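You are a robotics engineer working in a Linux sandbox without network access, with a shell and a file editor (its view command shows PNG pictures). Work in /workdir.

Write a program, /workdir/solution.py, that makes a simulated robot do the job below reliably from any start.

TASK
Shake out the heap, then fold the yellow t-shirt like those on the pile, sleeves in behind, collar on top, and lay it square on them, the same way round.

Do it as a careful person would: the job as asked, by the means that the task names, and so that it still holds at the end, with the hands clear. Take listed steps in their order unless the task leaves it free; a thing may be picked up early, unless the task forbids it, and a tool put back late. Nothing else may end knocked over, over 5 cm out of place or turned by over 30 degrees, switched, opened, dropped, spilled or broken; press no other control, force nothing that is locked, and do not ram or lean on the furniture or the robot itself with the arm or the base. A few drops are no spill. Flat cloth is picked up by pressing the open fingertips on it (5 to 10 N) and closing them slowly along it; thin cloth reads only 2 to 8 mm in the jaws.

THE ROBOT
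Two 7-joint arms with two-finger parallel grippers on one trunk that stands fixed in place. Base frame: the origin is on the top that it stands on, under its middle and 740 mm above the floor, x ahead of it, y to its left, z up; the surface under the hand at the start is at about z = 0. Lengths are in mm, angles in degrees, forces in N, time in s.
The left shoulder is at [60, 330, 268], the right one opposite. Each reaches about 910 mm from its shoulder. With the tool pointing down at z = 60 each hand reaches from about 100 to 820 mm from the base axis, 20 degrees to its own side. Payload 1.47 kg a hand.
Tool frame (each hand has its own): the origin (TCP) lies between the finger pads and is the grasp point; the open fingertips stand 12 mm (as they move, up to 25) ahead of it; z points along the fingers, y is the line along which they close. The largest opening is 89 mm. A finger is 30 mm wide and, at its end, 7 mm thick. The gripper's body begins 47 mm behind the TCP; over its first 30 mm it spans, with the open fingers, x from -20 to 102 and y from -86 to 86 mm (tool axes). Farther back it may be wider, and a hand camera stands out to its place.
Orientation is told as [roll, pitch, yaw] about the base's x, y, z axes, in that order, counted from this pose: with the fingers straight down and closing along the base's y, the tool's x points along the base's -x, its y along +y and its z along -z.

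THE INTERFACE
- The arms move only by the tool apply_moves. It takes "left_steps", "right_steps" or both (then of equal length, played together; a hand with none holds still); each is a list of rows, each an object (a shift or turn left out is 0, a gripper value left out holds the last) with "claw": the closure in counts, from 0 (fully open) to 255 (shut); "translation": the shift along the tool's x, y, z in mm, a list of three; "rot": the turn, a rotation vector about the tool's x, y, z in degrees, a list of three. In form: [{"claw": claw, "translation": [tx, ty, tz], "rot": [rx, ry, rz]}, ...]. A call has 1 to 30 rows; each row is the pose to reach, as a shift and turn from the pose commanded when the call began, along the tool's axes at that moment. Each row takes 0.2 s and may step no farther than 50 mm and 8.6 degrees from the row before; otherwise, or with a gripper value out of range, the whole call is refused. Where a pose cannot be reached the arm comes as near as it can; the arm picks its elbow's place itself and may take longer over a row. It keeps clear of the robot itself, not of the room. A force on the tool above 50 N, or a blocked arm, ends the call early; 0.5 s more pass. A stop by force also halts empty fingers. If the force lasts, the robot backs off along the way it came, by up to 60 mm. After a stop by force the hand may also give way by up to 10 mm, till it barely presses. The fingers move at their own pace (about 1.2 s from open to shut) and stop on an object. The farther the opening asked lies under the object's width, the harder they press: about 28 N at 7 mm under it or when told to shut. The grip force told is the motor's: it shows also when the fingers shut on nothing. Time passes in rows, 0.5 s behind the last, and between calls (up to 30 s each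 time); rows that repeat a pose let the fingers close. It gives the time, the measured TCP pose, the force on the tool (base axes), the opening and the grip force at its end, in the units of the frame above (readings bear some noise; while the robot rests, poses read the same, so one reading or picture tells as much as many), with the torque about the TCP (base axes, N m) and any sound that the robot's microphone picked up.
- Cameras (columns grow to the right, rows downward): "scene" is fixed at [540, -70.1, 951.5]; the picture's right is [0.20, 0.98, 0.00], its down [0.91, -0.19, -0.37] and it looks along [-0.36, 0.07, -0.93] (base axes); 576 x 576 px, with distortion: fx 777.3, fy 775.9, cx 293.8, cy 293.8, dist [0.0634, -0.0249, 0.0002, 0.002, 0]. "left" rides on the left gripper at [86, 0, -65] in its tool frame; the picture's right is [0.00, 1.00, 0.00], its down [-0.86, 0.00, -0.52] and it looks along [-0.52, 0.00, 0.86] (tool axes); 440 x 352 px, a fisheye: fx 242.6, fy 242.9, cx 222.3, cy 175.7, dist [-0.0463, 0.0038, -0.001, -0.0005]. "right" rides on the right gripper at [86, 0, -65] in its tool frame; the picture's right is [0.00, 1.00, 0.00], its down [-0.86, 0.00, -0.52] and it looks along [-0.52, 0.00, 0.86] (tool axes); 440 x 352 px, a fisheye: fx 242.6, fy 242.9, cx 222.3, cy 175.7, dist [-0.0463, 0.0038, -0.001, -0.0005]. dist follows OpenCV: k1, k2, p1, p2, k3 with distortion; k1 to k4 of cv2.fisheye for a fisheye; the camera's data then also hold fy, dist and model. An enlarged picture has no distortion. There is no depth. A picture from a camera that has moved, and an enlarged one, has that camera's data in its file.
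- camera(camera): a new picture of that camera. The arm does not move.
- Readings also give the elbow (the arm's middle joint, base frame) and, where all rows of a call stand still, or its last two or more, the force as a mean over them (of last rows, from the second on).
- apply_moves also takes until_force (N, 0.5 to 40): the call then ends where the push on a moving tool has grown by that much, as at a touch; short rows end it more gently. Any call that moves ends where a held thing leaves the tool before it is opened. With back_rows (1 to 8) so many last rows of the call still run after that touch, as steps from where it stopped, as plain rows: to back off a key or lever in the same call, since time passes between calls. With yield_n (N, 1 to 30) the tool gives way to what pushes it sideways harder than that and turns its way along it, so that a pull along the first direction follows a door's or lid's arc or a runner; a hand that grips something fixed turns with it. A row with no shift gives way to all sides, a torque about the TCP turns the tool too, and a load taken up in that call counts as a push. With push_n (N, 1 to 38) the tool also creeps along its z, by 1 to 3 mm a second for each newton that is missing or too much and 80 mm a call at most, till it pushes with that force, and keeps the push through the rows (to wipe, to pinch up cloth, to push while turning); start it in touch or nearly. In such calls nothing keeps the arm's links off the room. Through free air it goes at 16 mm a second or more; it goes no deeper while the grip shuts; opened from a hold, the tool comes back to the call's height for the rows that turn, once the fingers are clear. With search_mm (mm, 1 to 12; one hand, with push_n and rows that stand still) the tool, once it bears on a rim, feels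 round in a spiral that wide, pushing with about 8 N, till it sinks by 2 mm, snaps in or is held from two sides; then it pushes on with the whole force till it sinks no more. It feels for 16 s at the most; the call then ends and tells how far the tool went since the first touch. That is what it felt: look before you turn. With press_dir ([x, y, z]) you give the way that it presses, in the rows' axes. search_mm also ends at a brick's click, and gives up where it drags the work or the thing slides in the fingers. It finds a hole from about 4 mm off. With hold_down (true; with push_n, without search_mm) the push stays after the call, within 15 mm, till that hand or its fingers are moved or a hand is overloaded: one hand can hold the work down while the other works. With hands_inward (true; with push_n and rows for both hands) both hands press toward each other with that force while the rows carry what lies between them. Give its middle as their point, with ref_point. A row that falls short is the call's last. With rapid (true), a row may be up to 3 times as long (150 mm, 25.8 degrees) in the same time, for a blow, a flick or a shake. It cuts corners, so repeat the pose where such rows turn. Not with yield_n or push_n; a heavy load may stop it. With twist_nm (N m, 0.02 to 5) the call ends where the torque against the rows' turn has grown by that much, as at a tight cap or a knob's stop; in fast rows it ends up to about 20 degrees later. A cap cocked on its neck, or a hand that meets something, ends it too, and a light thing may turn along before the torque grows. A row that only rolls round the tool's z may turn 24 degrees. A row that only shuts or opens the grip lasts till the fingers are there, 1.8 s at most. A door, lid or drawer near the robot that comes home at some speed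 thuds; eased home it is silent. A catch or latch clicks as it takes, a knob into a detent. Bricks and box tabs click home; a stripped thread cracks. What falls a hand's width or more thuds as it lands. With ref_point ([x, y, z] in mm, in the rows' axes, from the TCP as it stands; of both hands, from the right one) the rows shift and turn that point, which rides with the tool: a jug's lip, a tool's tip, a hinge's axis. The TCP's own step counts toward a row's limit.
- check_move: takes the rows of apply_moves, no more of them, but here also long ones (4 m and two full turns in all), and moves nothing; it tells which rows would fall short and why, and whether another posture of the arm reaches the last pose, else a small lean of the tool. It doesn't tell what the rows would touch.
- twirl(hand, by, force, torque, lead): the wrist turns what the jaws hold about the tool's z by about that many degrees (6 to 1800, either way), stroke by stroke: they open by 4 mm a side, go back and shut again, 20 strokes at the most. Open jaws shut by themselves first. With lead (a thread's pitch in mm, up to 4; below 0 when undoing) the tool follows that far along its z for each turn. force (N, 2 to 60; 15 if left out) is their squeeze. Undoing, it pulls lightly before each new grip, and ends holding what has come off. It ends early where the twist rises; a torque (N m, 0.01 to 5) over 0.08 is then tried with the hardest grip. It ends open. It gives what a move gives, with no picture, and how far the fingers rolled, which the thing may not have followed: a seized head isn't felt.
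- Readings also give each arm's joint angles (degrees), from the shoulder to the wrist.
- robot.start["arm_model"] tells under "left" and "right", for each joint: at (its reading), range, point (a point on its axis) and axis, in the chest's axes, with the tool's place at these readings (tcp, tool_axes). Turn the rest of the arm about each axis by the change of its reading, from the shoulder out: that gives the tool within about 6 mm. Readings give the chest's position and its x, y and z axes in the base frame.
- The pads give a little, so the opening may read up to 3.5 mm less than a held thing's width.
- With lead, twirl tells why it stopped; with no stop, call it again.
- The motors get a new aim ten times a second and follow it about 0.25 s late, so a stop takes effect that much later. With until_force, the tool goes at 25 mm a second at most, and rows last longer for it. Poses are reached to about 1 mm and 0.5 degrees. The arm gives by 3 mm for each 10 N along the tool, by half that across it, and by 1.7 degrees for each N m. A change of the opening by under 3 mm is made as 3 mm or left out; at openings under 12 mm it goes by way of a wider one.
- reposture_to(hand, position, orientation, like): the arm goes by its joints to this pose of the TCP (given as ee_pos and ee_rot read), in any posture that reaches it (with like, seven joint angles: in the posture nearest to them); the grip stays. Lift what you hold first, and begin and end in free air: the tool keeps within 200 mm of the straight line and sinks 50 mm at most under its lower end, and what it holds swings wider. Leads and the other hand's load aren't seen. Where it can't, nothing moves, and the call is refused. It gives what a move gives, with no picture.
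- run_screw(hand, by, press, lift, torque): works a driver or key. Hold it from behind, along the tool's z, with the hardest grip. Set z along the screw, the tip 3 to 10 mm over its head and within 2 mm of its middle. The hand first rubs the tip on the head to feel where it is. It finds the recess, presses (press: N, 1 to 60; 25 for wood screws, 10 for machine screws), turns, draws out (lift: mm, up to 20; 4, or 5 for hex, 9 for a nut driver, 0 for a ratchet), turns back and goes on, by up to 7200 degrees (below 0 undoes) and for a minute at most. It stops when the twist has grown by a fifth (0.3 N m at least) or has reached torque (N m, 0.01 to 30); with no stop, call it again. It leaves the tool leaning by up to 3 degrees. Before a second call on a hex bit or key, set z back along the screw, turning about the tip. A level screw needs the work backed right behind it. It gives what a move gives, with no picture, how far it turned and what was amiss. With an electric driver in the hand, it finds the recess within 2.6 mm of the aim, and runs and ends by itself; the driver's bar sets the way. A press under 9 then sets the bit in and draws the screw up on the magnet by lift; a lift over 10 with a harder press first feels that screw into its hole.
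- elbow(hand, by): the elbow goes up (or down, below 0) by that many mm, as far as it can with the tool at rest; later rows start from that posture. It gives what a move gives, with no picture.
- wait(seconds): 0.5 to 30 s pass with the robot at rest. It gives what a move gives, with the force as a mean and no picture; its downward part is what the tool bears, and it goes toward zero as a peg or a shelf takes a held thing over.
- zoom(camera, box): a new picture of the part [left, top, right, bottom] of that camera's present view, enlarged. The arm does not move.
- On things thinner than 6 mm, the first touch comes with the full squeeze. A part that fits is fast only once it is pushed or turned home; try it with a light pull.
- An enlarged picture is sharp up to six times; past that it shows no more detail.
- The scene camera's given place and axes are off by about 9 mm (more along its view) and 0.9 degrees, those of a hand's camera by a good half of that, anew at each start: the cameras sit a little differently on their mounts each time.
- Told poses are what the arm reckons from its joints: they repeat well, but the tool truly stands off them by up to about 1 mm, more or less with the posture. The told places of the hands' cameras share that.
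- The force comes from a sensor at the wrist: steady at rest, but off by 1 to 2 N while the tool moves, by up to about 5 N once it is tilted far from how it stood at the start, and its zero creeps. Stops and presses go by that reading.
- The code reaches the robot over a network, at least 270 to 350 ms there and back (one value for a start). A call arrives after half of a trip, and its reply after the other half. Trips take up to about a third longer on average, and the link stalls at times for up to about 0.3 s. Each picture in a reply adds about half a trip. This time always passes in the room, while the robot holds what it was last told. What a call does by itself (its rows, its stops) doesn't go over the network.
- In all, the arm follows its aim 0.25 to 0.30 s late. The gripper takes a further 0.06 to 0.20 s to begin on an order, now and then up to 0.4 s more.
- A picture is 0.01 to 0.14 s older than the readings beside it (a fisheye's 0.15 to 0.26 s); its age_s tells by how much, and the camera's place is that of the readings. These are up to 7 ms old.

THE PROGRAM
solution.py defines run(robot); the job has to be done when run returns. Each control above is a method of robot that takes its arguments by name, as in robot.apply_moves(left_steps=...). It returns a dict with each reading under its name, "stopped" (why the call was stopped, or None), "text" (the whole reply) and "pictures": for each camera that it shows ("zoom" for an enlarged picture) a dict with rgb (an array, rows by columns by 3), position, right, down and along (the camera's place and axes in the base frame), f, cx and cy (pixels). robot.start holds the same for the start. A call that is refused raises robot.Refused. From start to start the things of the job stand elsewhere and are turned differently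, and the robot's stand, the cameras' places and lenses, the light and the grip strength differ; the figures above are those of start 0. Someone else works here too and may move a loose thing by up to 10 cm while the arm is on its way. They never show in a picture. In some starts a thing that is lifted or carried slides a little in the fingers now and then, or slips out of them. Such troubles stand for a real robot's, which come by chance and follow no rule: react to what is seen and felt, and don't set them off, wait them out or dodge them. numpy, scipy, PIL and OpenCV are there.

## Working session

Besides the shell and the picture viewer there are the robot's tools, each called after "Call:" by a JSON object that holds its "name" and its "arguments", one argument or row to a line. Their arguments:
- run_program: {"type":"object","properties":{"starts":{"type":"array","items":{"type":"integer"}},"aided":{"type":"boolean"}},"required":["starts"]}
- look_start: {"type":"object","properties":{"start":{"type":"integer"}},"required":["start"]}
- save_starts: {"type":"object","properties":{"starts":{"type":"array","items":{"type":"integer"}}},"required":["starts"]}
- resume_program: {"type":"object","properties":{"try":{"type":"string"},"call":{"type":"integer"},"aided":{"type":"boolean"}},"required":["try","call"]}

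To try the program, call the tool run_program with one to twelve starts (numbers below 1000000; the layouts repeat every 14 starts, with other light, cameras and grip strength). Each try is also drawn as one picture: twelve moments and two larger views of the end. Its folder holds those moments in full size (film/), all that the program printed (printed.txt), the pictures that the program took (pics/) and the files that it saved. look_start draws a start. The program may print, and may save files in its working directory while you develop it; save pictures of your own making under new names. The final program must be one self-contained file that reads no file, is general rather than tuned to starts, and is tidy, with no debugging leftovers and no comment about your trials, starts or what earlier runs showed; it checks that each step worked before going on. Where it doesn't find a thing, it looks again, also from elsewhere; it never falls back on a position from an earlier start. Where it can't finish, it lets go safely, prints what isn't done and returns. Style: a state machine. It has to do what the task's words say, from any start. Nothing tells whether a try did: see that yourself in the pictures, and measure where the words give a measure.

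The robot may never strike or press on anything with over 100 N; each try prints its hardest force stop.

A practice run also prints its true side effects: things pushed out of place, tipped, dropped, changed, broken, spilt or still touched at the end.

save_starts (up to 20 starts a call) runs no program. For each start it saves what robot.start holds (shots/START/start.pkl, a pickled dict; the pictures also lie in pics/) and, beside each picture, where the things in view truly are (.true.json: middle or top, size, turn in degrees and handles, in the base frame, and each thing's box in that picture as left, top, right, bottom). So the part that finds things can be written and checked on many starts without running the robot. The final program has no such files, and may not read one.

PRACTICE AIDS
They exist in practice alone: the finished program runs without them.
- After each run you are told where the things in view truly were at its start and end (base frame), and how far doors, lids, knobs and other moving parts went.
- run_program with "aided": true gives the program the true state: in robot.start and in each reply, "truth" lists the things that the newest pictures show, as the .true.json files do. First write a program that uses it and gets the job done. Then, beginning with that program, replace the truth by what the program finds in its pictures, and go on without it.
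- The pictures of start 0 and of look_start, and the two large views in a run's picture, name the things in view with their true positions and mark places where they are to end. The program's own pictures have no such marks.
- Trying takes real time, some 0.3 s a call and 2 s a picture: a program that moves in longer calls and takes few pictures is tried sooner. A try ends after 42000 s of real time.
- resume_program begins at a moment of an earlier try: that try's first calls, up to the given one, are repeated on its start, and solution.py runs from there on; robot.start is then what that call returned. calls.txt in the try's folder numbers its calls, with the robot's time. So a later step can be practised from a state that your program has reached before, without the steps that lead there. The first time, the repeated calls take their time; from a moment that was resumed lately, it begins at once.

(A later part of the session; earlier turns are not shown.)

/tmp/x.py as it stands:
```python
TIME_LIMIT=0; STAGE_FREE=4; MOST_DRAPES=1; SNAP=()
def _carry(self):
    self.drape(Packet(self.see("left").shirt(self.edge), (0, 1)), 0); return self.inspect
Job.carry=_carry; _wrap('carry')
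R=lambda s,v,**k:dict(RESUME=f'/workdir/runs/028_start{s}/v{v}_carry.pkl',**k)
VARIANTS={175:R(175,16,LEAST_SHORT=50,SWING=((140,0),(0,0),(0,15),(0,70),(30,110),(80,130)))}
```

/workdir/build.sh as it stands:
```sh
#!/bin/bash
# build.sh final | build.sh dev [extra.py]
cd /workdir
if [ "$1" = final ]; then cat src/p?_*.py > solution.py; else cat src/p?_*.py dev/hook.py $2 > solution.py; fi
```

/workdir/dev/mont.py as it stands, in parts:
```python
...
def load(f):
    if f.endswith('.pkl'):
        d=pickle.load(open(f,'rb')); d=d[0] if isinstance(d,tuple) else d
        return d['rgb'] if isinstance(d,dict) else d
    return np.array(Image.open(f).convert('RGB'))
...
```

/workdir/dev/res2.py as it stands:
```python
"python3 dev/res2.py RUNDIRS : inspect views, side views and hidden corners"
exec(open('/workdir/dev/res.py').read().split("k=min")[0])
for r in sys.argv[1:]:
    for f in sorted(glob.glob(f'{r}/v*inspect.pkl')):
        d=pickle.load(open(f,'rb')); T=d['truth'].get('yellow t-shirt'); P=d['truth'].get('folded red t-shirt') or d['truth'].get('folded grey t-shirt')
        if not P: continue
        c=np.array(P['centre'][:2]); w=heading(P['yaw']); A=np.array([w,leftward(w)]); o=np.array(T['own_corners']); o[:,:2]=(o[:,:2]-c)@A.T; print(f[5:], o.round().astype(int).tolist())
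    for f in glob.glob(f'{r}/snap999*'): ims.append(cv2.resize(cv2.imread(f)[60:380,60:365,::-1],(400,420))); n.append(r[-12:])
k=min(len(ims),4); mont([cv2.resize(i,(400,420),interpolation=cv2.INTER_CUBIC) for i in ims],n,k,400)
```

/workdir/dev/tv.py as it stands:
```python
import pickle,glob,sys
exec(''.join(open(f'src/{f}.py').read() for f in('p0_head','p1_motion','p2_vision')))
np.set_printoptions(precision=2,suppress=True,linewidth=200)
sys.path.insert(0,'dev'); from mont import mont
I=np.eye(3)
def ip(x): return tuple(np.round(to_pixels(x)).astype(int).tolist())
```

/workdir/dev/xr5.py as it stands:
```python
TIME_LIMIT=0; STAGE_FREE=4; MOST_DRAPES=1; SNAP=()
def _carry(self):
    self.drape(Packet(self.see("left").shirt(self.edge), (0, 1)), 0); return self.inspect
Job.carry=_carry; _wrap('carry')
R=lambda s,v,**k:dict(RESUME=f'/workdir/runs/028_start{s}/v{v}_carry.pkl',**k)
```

```bash
cd /workdir; python3 dev/res2.py runs/031*; grep -h "short\|own\|grips\|plan w\|apply\|??" runs/031*/log.txt | cut -c1-250; (cat dev/xr5.py; echo "VARIANTS={175:R(175,16,LEAST_SHORT=50,SWING=((140,0),(0,0),(0,15),(0,70),(30,110),(80,130)))}") > /tmp/x.py; ./build.sh dev /tmp/x.py
```

```text
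   ?? best between 3 (20,3) leg 19 L[68, -506, 241, -44, -46, 97] R[87, -659, 241, -22, 11, 97]
   ?? best between -1 (23,3) leg 14 L[127, -422, 296, -26, -30, 97] R[146, -576, 296, -14, 11, 277]
   grips {'l': ([147.0, 42.0], 152, -29), 'r': ([302.0, 47.0], 182, 0)} 
   #2 t=361.1 [61] apply l [147, 38, 34] F[-2, -2, 14] o6.8 r [306, 53, 34] F[-1, -2, 9] o7.5  
      plan worst 11 now 18 elbow err 4 5 lean [ -0.   0. 152.] [ -4.  -0. 182.]
   #3 t=367.1 [137] apply l [210, -147, 322] F[-1, 2, 1] o6.5 r [299, -298, 323] F[0, -1, 0] o6.8  
   #4 t=371.7 [187] apply l [95, -483, 319] F[0, 2, 0] o6.5 r [111, -662, 321] F[0, -1, 0] o6.8  SHORT time_s: 371.7
      plan worst 13 now 18 elbow err 5 3 lean [-27. -46.  97.] [-14.  11.  97.]
   short 60 [[-24, -45, 97, -21, 11, 97], [-14, -45, 97, -21, 11, 97], [-16, -45, 97, -21, 3, 97], [-27, -46, 97, -21, 11, 97], [-43, -46, 97, -21, 11, 97], [-33, -37, 97, -21, 11, 97], [-22, -37, 97, -21, 11, 97]]
   #5 t=373.9 [211] apply l [100, -482, 321] F[-1, 2, 0] o6.5 r [114, -662, 320] F[0, -1, 0] o6.8  SHORT time_s: 373.9
   !! move an arm fell short left miss 30 (0,0) leg 12 L[277, -480, 151, -5, -43, 68] R[296, -633, 151, -8, 0, 97] of 12 {'left': array([  84.7, -500.7,  298.2,  -25.3,  -45.5,   97.1]), 'right': array([  96.1, -658. ,  294.3,  -21.3,   11.7,   97.2]
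      plan worst 2 now 12 elbow err 62 47 lean [-25. -46.  97.] [-21.  12.  97.]
carry: an arm fell short
   #6 t=379.3 [243] apply l [240, -13, 466] F[0, 0, 1] o88.7 r [429, -391, 354] F[0, 0, 0] o88.4  
      plan worst 1 now 118 elbow err 2 2 lean [ 15.   0. 180.] [  0.   0. 180.]Traceback (most recent call last):
  File "/workdir/dev/res2.py", line 9, in <module>
    k=min(len(ims),4); mont([cv2.resize(i,(400,420),interpolation=cv2.INTER_CUBIC) for i in ims],n,k,400)
                       ~~~~^^^^^^^^^^^^^^^^^^^^^^^^^^^^^^^^^^^^^^^^^^^^^^^^^^^^^^^^^^^^^^^^^^^^^^^^^^^^^^
  File "/workdir/dev/mont.py", line 9, in mont
    h=int(w*max(i.shape[0]/i.shape[1] for i in ims)); rows=-(-len(ims)//cols)
            ~~~^^^^^^^^^^^^^^^^^^^^^^^^^^^^^^^^^^^^
ValueError: max() iterable argument is empty
```

Call:
{"name": "resume_program", "arguments": {
  "try": "028_start175",
  "call": 107,
  "aided": true
}}

```text
start 175: the program ran to its end; ended at 383 s after 8 calls; force stops 0; side effects: none; picture: runs/032_start175/film.png
truly, at the start (base frame, mm): yellow t-shirt middle [311.0, -318.0, 30.0], its own corners (two of the hem, then the upper outer ends) [[392.0, -326.0, 2.0], [318.0, -288.0, 4.0], [309.0, -232.0, 1.0], [381.0, -397.0, 1.0]], the middle of its top edge [210.0, -311.0, 9.0], 18% lying open; folded red t-shirt middle [172.0, -569.0, 31.0], turned 98.0 degrees; black thumb nut middle [382.0, -727.0, 7.0], turned 0.0 degrees; folded grey t-shirt middle [172.0, -578.0, 10.0], turned 95.0 degrees; black thumb nut middle [322.0, -727.0, 7.0], turned 0.0 degrees
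truly, at the end (base frame, mm): yellow t-shirt middle [86.0, -542.0, 57.0], its own corners (two of the hem, then the upper outer ends) [[99.0, -634.0, 45.0], [81.0, -448.0, 2.0], [54.0, -499.0, 21.0], [105.0, -630.0, 68.0]], the middle of its top edge [25.0, -518.0, 2.0], 18% lying open
```

```bash
cd /workdir; python3 dev/res2.py runs/03[12]*; grep -h "short\|own\|grips\|plan w\|apply\|??" runs/032*/log.txt | cut -c1-250
```

```text
   grips {'l': ([147.0, 42.0], 152, -29), 'r': ([302.0, 47.0], 182, 0)} 
   #2 t=357.4 [40] apply l [147, 38, 34] F[-2, -2, 14] o6.8 r [306, 52, 34] F[0, -2, 9] o7.5  
      plan worst 11 now 19 elbow err 4 5 lean [ -0.   0. 152.] [ -4.  -0. 182.]
   #3 t=363.9 [118] apply l [202, -119, 322] F[-1, 1, 1] o6.5 r [306, -264, 323] F[0, -1, 0] o6.8  
   #4 t=370.0 [179] apply l [217, -469, 322] F[-1, 2, 1] o6.5 r [244, -644, 320] F[0, -1, 0] o6.8  
      plan worst 17 now 25 elbow err 6 1 lean [-12. -45.  97.] [-22.  11.  97.]
   short 50 [[-35, -46, 97, -21, 11, 97], [-35, -46, 97, -21, 11, 97], [-35, -38, 97, -21, 11, 97], [-34, -37, 97, -21, 11, 97], [-31, -45, 97, -21, 11, 97], [-18, -44, 79, -21, 11, 97], [-20, -46, 67, -15, -5, 97]]
   #5 t=373.8 [218] apply l [86, -488, 310] F[0, 2, 0] o6.5 r [105, -663, 305] F[0, -1, 0] o6.8  SHORT time_s: 373.8
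   !! move an arm fell short left miss 30 (0,0) leg 10 L[277, -480, 151, -5, -43, 68] R[296, -633, 151, -8, 0, 97] of 10 {'left': array([  66.3, -505.8,  290.6,  -35.9,  -46.3,   96.8]), 'right': array([  87.1, -659.2,  279.6,  -21.5,   11.5,   97.1]
      plan worst 0 now 11 elbow err 109 48 lean [-36. -46.  97.] [-21.  12.  97.]
carry: an arm fell short
   #6 t=379.3 [247] apply l [238, -16, 467] F[0, 0, 1] o88.7 r [428, -391, 356] F[0, 0, 0] o88.7  
      plan worst 9 now 115 elbow err 10 1 lean [ 15.   8. 180.] [  0.   0. 180.]Traceback (most recent call last):
  File "/workdir/dev/res2.py", line 9, in <module>
    k=min(len(ims),4); mont([cv2.resize(i,(400,420),interpolation=cv2.INTER_CUBIC) for i in ims],n,k,400)
                       ~~~~^^^^^^^^^^^^^^^^^^^^^^^^^^^^^^^^^^^^^^^^^^^^^^^^^^^^^^^^^^^^^^^^^^^^^^^^^^^^^^
  File "/workdir/dev/mont.py", line 9, in mont
    h=int(w*max(i.shape[0]/i.shape[1] for i in ims)); rows=-(-len(ims)//cols)
            ~~~^^^^^^^^^^^^^^^^^^^^^^^^^^^^^^^^^^^^
ValueError: max() iterable argument is empty
```

View /tmp/m0.png

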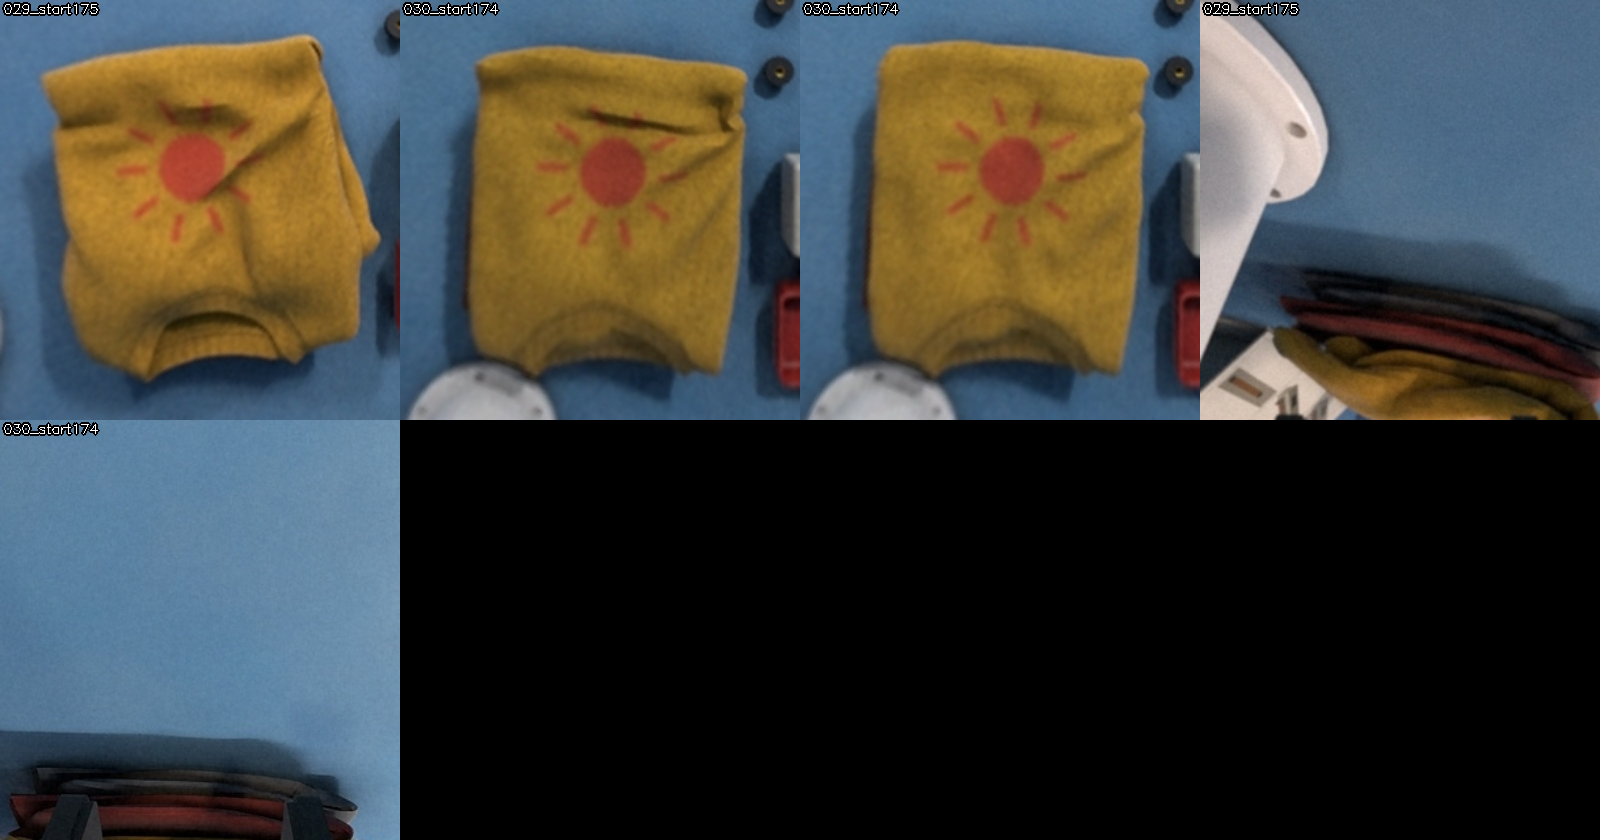

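```bash
cd /workdir && grep -A12 SHORT runs/032*/log.txt | cut -c1-600; cat runs/032*/calls.txt; grep -l "SHORT" runs/02[048]*/log.txt; grep "!!" runs/031*/log.txt; cat dev/fitself.py | head -40
```

```text
start 175 {'RESUME': '/workdir/runs/028_start175/v16_carry.pkl', 'LEAST_SHORT': 50, 'SWING': ((140, 0), (0, 0), (0, 15), (0, 70), (30, 110), (80, 130))}
== carry
   #1 pic v01_carry ([[267, 246, 7], [179, 240, 12], [189, 142, 5], [293, 123, 22]], [216.0, 234.0, 2.0], 0.27, 41.0)
   grips {'l': ([147.0, 42.0], 152, -29), 'r': ([302.0, 47.0], 182, 0)} 
   #2 t=357.4 [40] apply l [147, 38, 34] F[-2, -2, 14] o6.8 r [306, 52, 34] F[0, -2, 9] o7.5  
      plan worst 11 now 19 elbow err 4 5 lean [ -0.   0. 152.] [ -4.  -0. 182.]
   #3 t=363.9 [118] apply l [202, -119, 322] F[-1, 1, 1] o6.5 r [306, -264, 323] F[0, -1, 0] o6.8  
   #4 t=370.0 [179] apply l [217, -469, 322] F[-1, 2, 1] o6.5 r [244, -644, 320] F[0, -1, 0] o6.8  
      plan worst 17 now 25 elbow err 6 1 lean [-12. -45.  97.] [-22.  11.  97.]
   short 50 [[-35, -46, 97, -21, 11, 97], [-35, -46, 97, -21, 11, 97], [-35, -38, 97, -21, 11, 97], [-34, -37, 97, -21, 11, 97], [-31, -45, 97, -21, 11, 97], [-18, -44, 79, -21, 11, 97], [-20, -46, 67, -15, -5, 97]]
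   #5 t=373.8 [218] apply l [86, -488, 310] F[0, 2, 0] o6.5 r [105, -663, 305] F[0, -1, 0] o6.8  SHORT time_s: 373.8
left_ee_pos: [85.7, -487.9, 310.3]
left_ee_rot: [49.0, 37.4, 115.1]
left_contact_force: [0.2, 2.2, -0.2]
left_moment: [-0.13, -0.04, 0.18]
left_opening: 6.5
left_grip_force: 12.3
left_joint angles: [49.3, 77.7, 89.7, 54.2, -51.3, 44.2, 10.9]
left_elbow: [207.0, 78.8, 330.1]
left hand o
   !! move an arm fell short left miss 30 (0,0) leg 10 L[277, -480, 151, -5, -43, 68] R[296, -633, 151, -8, 0, 97] of 10 {'left': array([  66.3, -505.8,  290.6,  -35.9,  -46.3,   96.8]), 'right': array([  87.1, -659.2,  279.6,  -21.5,   11.5,   97.1])} [array([ 49.3,  77.7,  89.7,  54.2, -51.3,  44.2,  10.9]), array([-36.6, -16.3, -29.2, 118.2, -22.1,  96.3,  20.2])]
      plan worst 0 now 11 elbow err 109 48 lean [-36. -46.  97.] [-21.  12.  97.]
carry: an arm fell short
1 4.8 s reposture_to
2 8.7 s reposture_to
3 9.8 s apply_moves
4 10.1 s zoom
5 10.6 s zoom
6 13.8 s apply_moves
7 14.1 s zoom
8 19.1 s apply_moves
9 19.4 s zoom
10 23.4 s apply_moves
11 23.7 s zoom
12 28.1 s apply_moves
13 28.4 s zoom
14 35.5 s apply_moves
15 35.8 s zoom
16 39.9 s apply_moves
17 41.3 s reposture_to
18 41.6 s zoom
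19 45.1 s apply_moves
20 48.2 s apply_moves
21 53.6 s apply_moves
22 58.5 s apply_moves
23 63.2 s apply_moves
24 65.6 s apply_moves
25 66.0 s zoom
26 71.4 s apply_moves
27 74.9 s apply_moves
28 79.7 s apply_moves
29 82.3 s apply_moves
30 87.9 s apply_moves
31 90.0 s apply_moves
32 93.8 s apply_moves
33 94.1 s zoom
34 101.4 s apply_moves
35 105.8 s apply_moves
36 108.9 s apply_moves
37 112.3 s apply_moves
38 119.5 s apply_moves
39 122.4 s apply_moves
40 126.1 s apply_moves
41 126.4 s zoom
42 132.9 s apply_moves
43 137.8 s apply_moves
44 141.2 s apply_moves
45 143.6 s apply_moves
46 146.2 s apply_moves
47 152.2 s apply_moves
48 154.3 s apply_moves
49 156.4 s apply_moves
50 156.7 s zoom
51 158.3 s apply_moves
52 159.4 s apply_moves
53 159.7 s zoom
54 161.7 s apply_moves
55 162.7 s apply_moves
56 163.0 s zoom
57 169.7 s apply_moves
58 174.4 s apply_moves
59 177.4 s apply_moves
60 180.1 s apply_moves
61 185.4 s apply_moves
62 190.3 s apply_moves
63 195.1 s apply_moves
64 196.6 s reposture_to
65 197.0 s zoom
66 203.5 s apply_moves
67 206.8 s apply_moves
68 210.1 s apply_moves
69 212.7 s apply_moves
70 218.8 s apply_moves
71 222.8 s apply_moves
72 226.3 s apply_moves
73 226.6 s zoom
74 234.2 s apply_moves
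75 237.4 s apply_moves
76 240.5 s apply_moves
77 243.1 s apply_moves
78 248.7 s apply_moves
79 252.9 s apply_moves
80 257.1 s apply_moves
81 258.5 s reposture_to
82 259.0 s zoom
83 267.3 s apply_moves
84 270.2 s apply_moves
85 273.5 s apply_moves
86 276.1 s apply_moves
87 282.5 s apply_moves
88 286.8 s apply_moves
89 290.3 s apply_moves
90 291.7 s reposture_to
91 292.0 s zoom
92 298.8 s apply_moves
93 304.1 s apply_moves
94 307.5 s apply_moves
95 309.0 s reposture_to
96 309.3 s zoom
97 316.6 s apply_moves
98 321.1 s apply_moves
99 325.3 s apply_moves
100 330.2 s apply_moves
101 334.9 s apply_moves
102 339.3 s apply_moves
103 341.0 s reposture_to
104 341.3 s zoom
105 345.4 s apply_moves
106 345.7 s zoom
107 349.0 s apply_moves
108 349.3 s zoom
109 357.4 s apply_moves
110 363.9 s apply_moves
111 370.0 s apply_moves
112 373.8 s apply_moves
113 379.3 s apply_moves
114 382.6 s reposture_to
115 382.9 s zoom
runs/020_start150/log.txt
   !! move an arm fell short left miss 30 (0,0) leg 12 L[277, -480, 151, -5, -43, 68] R[296, -633, 151, -8, 0, 97] of 12 {'left': array([  84.7, -500.7,  298.2,  -25.3,  -45.5,   97.1]), 'right': array([  96.1, -658. ,  294.3,  -21.3,   11.7,   97.2])} [array([ 86. ,  45.4,  -8.1,  56.3,  51.8,  43.9, -27.1]), array([-31.8, -16.2, -32. , 115.1, -21.8,  99.4,  21.2])]
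exec(open('dev/tv.py').read())
import re,collections
class R: start=pickle.load(open('shots/3/start.pkl','rb'))
A=Arms(R)
names='st0 st1 sh+ sh- ua1 ua2 el+ el- f1 f2 f3 w+ w- h0 h1 h2 h3 h4 cam camarm fi+ fi- tip'.split()
D=[]
for f in glob.glob('runs/013_*/probe.pkl'):
    for r in pickle.load(open(f,'rb')):
        h=r['hand']; m=re.search(r'\(row (\d+): ([^;]*); short by ([\d.]+) mm and ([\d.]+)',r['text'])
        j=r['joints'][h]; last=r['pose']; J=[]
        for p in r['poses']:
            j=A.arm[h].follow(j,last,p[None],3)[0][0]; last=p; J.append(j)
        J=np.array(J); d=dict(r,J=J,row=None,why=None)
        if m:
            k=int(m[1])-1; step=np.linalg.norm(r['poses'][-1][:3]-r['poses'][-2][:3]); d.update(row=k,why=m[2],short=float(m[3]),at=k-float(m[3])/step)
        D.append(d)
pickle.dump(D,open('/tmp/D.pkl','wb'))
print(collections.Counter((d['kind'],d['why'],d['row'] is not None and d['row']>3) for d in D))
st=collections.defaultdict(list)
for d in D:
    if d['row'] is None or d['row']<=3 or d['short']>20: continue
    h=d['hand']; j=np.array([np.interp(d['at'],np.arange(29),c) for c in d['J'].T]); b=A.arm[h].balls(j[None])[0]; ob=A.arm[OTHER[h]].balls(d['joints'][OTHER[h]][None])[0]
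    G={}
    g=np.linalg.norm(b[4:,None]-MAST_BALLS[:,:3],axis=2)-BALL_RADII[4:,None]-MAST_BALLS[:,3]; m=np.unravel_index(g.argmin(),g.shape); G['mast']=(g.min(),names[4+m[0]],'lo' if m[1]<2 else 'hi')
    g=np.linalg.norm(b[10:,None]-b[:6],axis=2)-BALL_RADII[10:,None]-BALL_RADII[:6]; m=np.unravel_index(g.argmin(),g.shape); G['own']=(g.min(),names[10+m[0]],names[m[1]][:2])
    g=np.linalg.norm(b[:,None]-ob,axis=2)-BALL_RADII[:,None]-BALL_RADII; m=np.unravel_index(g.argmin(),g.shape); G['oth']=(g.min(),names[m[0]],names[m[1]][:2] if m[1]<6 else names[m[1]])
    k=min(G,key=lambda k:G[k][0]); st[(d['why'][-14:],k,G[k][1].rstrip('+-'),G[k][2].rstrip('+-'))].append(int(G[k][0]))
for k in sorted(st): print(k,sorted(st[k]))
```

View /workdir/runs/032_start175/film.png

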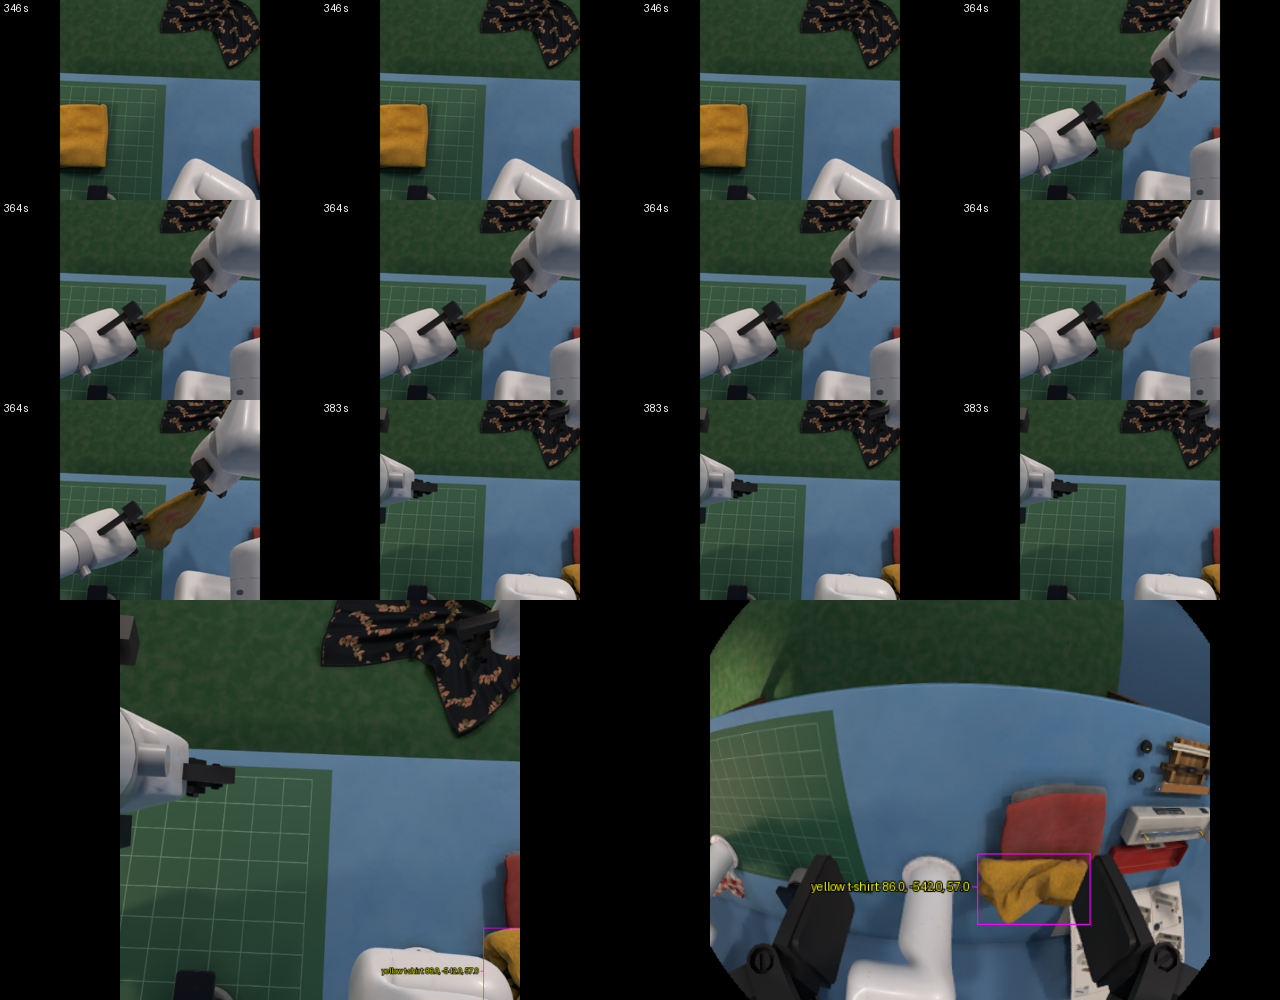

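```bash
cd /workdir && python3 - <<'E'
import pickle,glob
seen=set()
for f in glob.glob('runs/013_*/probe.pkl')[:1]:
    for r in pickle.load(open(f,'rb')):
        k=r['text'][:25]
        if k not in seen and len(seen)<5: seen.add(k); print(repr(r['text'][:500]))
E
cat dev/probe2.py | head -50; grep -n "\.jaws" src/*.py dev/hook.py dev/mock.py | cut -c1-140
```

```text
"left hand would fall short: row 22, 23, 24, 25, 26, 27, 28, 29 (row 22: the arm would meet the robot's body; short by 8.0 mm and 0.0 degrees; no clear posture reaches the last pose from here)"
'every row is in reach'
"right hand would fall short: row 20, 21, 22, 23, 24, 25, 26, 27, 28, 29 (row 20: the arm would meet the robot's body; short by 7.0 mm and 0.0 degrees; no clear posture reaches the last pose from here)"
import pickle as _pk,sys as _sys,os as _os
def steps(A,hand,poses):
    axes,tcp=tool_axes(A.pose[hand])[0],tcp_of(A.pose[hand])
    return [{"translation":(axes.T@(tcp_of(p)-tcp)).tolist(),"rot":Rotation.from_matrix(axes.T@tool_axes(p)[0]).as_rotvec(degrees=True).tolist()} for p in poses]
def run(robot):
    S=int(_os.getcwd().split('start')[-1].split('_')[0]); rng=np.random.default_rng(S); A=Arms(robot); out=[]
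    A.settle('right',np.array([520,-330,300,0,0,180.])); A.settle('left',np.array([520,330,300,0,0,180.]))
    for rep in range(4):
      for hand in HANDS:
        sg=SIDE[hand]; o=OTHER[hand]
        op=np.array([rng.uniform(330,450),-sg*rng.uniform(60,200),rng.uniform(110,300),0,0,180+rng.uniform(-90,90)]) if rep%2 else np.array([520,-sg*400,300,0,0,180.])
        A.move([Leg({h:Aim((520,330*SIDE[h]),300,180) for h in HANDS})])
        A.move([Leg({o:Aim(op[:2],op[2],op[5]),hand:Aim((420,sg*260),250,180)})])
        for k in range(26):
            lean=rng.uniform(-25,25,2); z=rng.choice([5,5,60,130,250]); kind='hand' if rep%2 else ['own','mast','other'][k%3]
            if kind=='own': c=np.array([60,330*sg]); d=heading(-sg*rng.uniform(0,75)); a,b=c+250*d,c+70*d
            if kind=='mast': c=np.array([0,0]); d=heading(rng.uniform(-50,50)); a,b=c+260*d,c+80*d
            if kind=='other': c=np.array([60,-330*sg]); d=heading(sg*rng.uniform(-50,50)); a,b=c+320*d,c+110*d; lean=lean+[0,-sg*20]
            if kind=='hand': c=op[:2]; d=heading(sg*rng.uniform(50,150)); a,b=c+280*d,c+60*d; z=max(5,op[2]+rng.uniform(-100,100))
            yaw=A.easy_yaw(hand,b)+rng.uniform(-140,140)
            poses=np.linspace(np.r_[a,z,lean,yaw],np.r_[b,z,lean,yaw],27); poses=np.vstack([np.linspace(A.pose[hand],poses[0],4)[1:-1],poses])
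            r=robot.check_move(**{hand+'_steps':steps(A,hand,poses)})
            out.append(dict(kind=kind,hand=hand,joints={h:A.joints(h) for h in HANDS},pose=A.pose[hand].copy(),poses=poses,text=r['text']))
        _pk.dump(out,open('probe.pkl','wb'))
src/p1_motion.py:167:        self.jaws = {hand: 89.0 for hand in HANDS}
src/p1_motion.py:301:        hands = [h for h in HANDS if any(h in leg.aims or h in leg.jaws for leg in legs)]
src/p1_motion.py:314:                rows.append((poses, leg.jaws))
src/p1_motion.py:333:                    self.jaws[hand] = jaws[hand]
src/p3_task.py:69:    legs = [Leg({h: Aim(g.spot + g.out * g.jaws / 2, g.z + z, g.yaw, level=True) for h, g in grips.items()},
src/p3_task.py:70:                {h: g.jaws for h, g in grips.items()}) for z in (110, 22)]
src/p3_task.py:74:            opening = share * grip.jaws
src/p3_task.py:78:        legs.append(Leg(aims, {h: share * g.jaws for h, g in grips.items()}, pace=8, rest=int(i == 0)))
src/p3_task.py:253:        return self.arms.jaws[hand] == 0 and 0.9 < self.arms.opening(hand) < 30
dev/hook.py:18:        if s.state in SNAP and getattr(s._r,'mock',0) is not True and any(s.job.arms.jaws[h]<36 for h in HANDS):
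dev/hook.py:81:    globals()['MOST_ROWS']=8 if self.robot.state in SPLIT and not k and any(self.jaws[h]==0 for h in HANDS) else 30
dev/mock.py:54:        if st=='spread': sg=1 if j.arms.jaws['left']==0 else -1; poly([(E-170,C+240*sg),(E-110,C-100*sg),(E-190,C-220*sg),(E-
```

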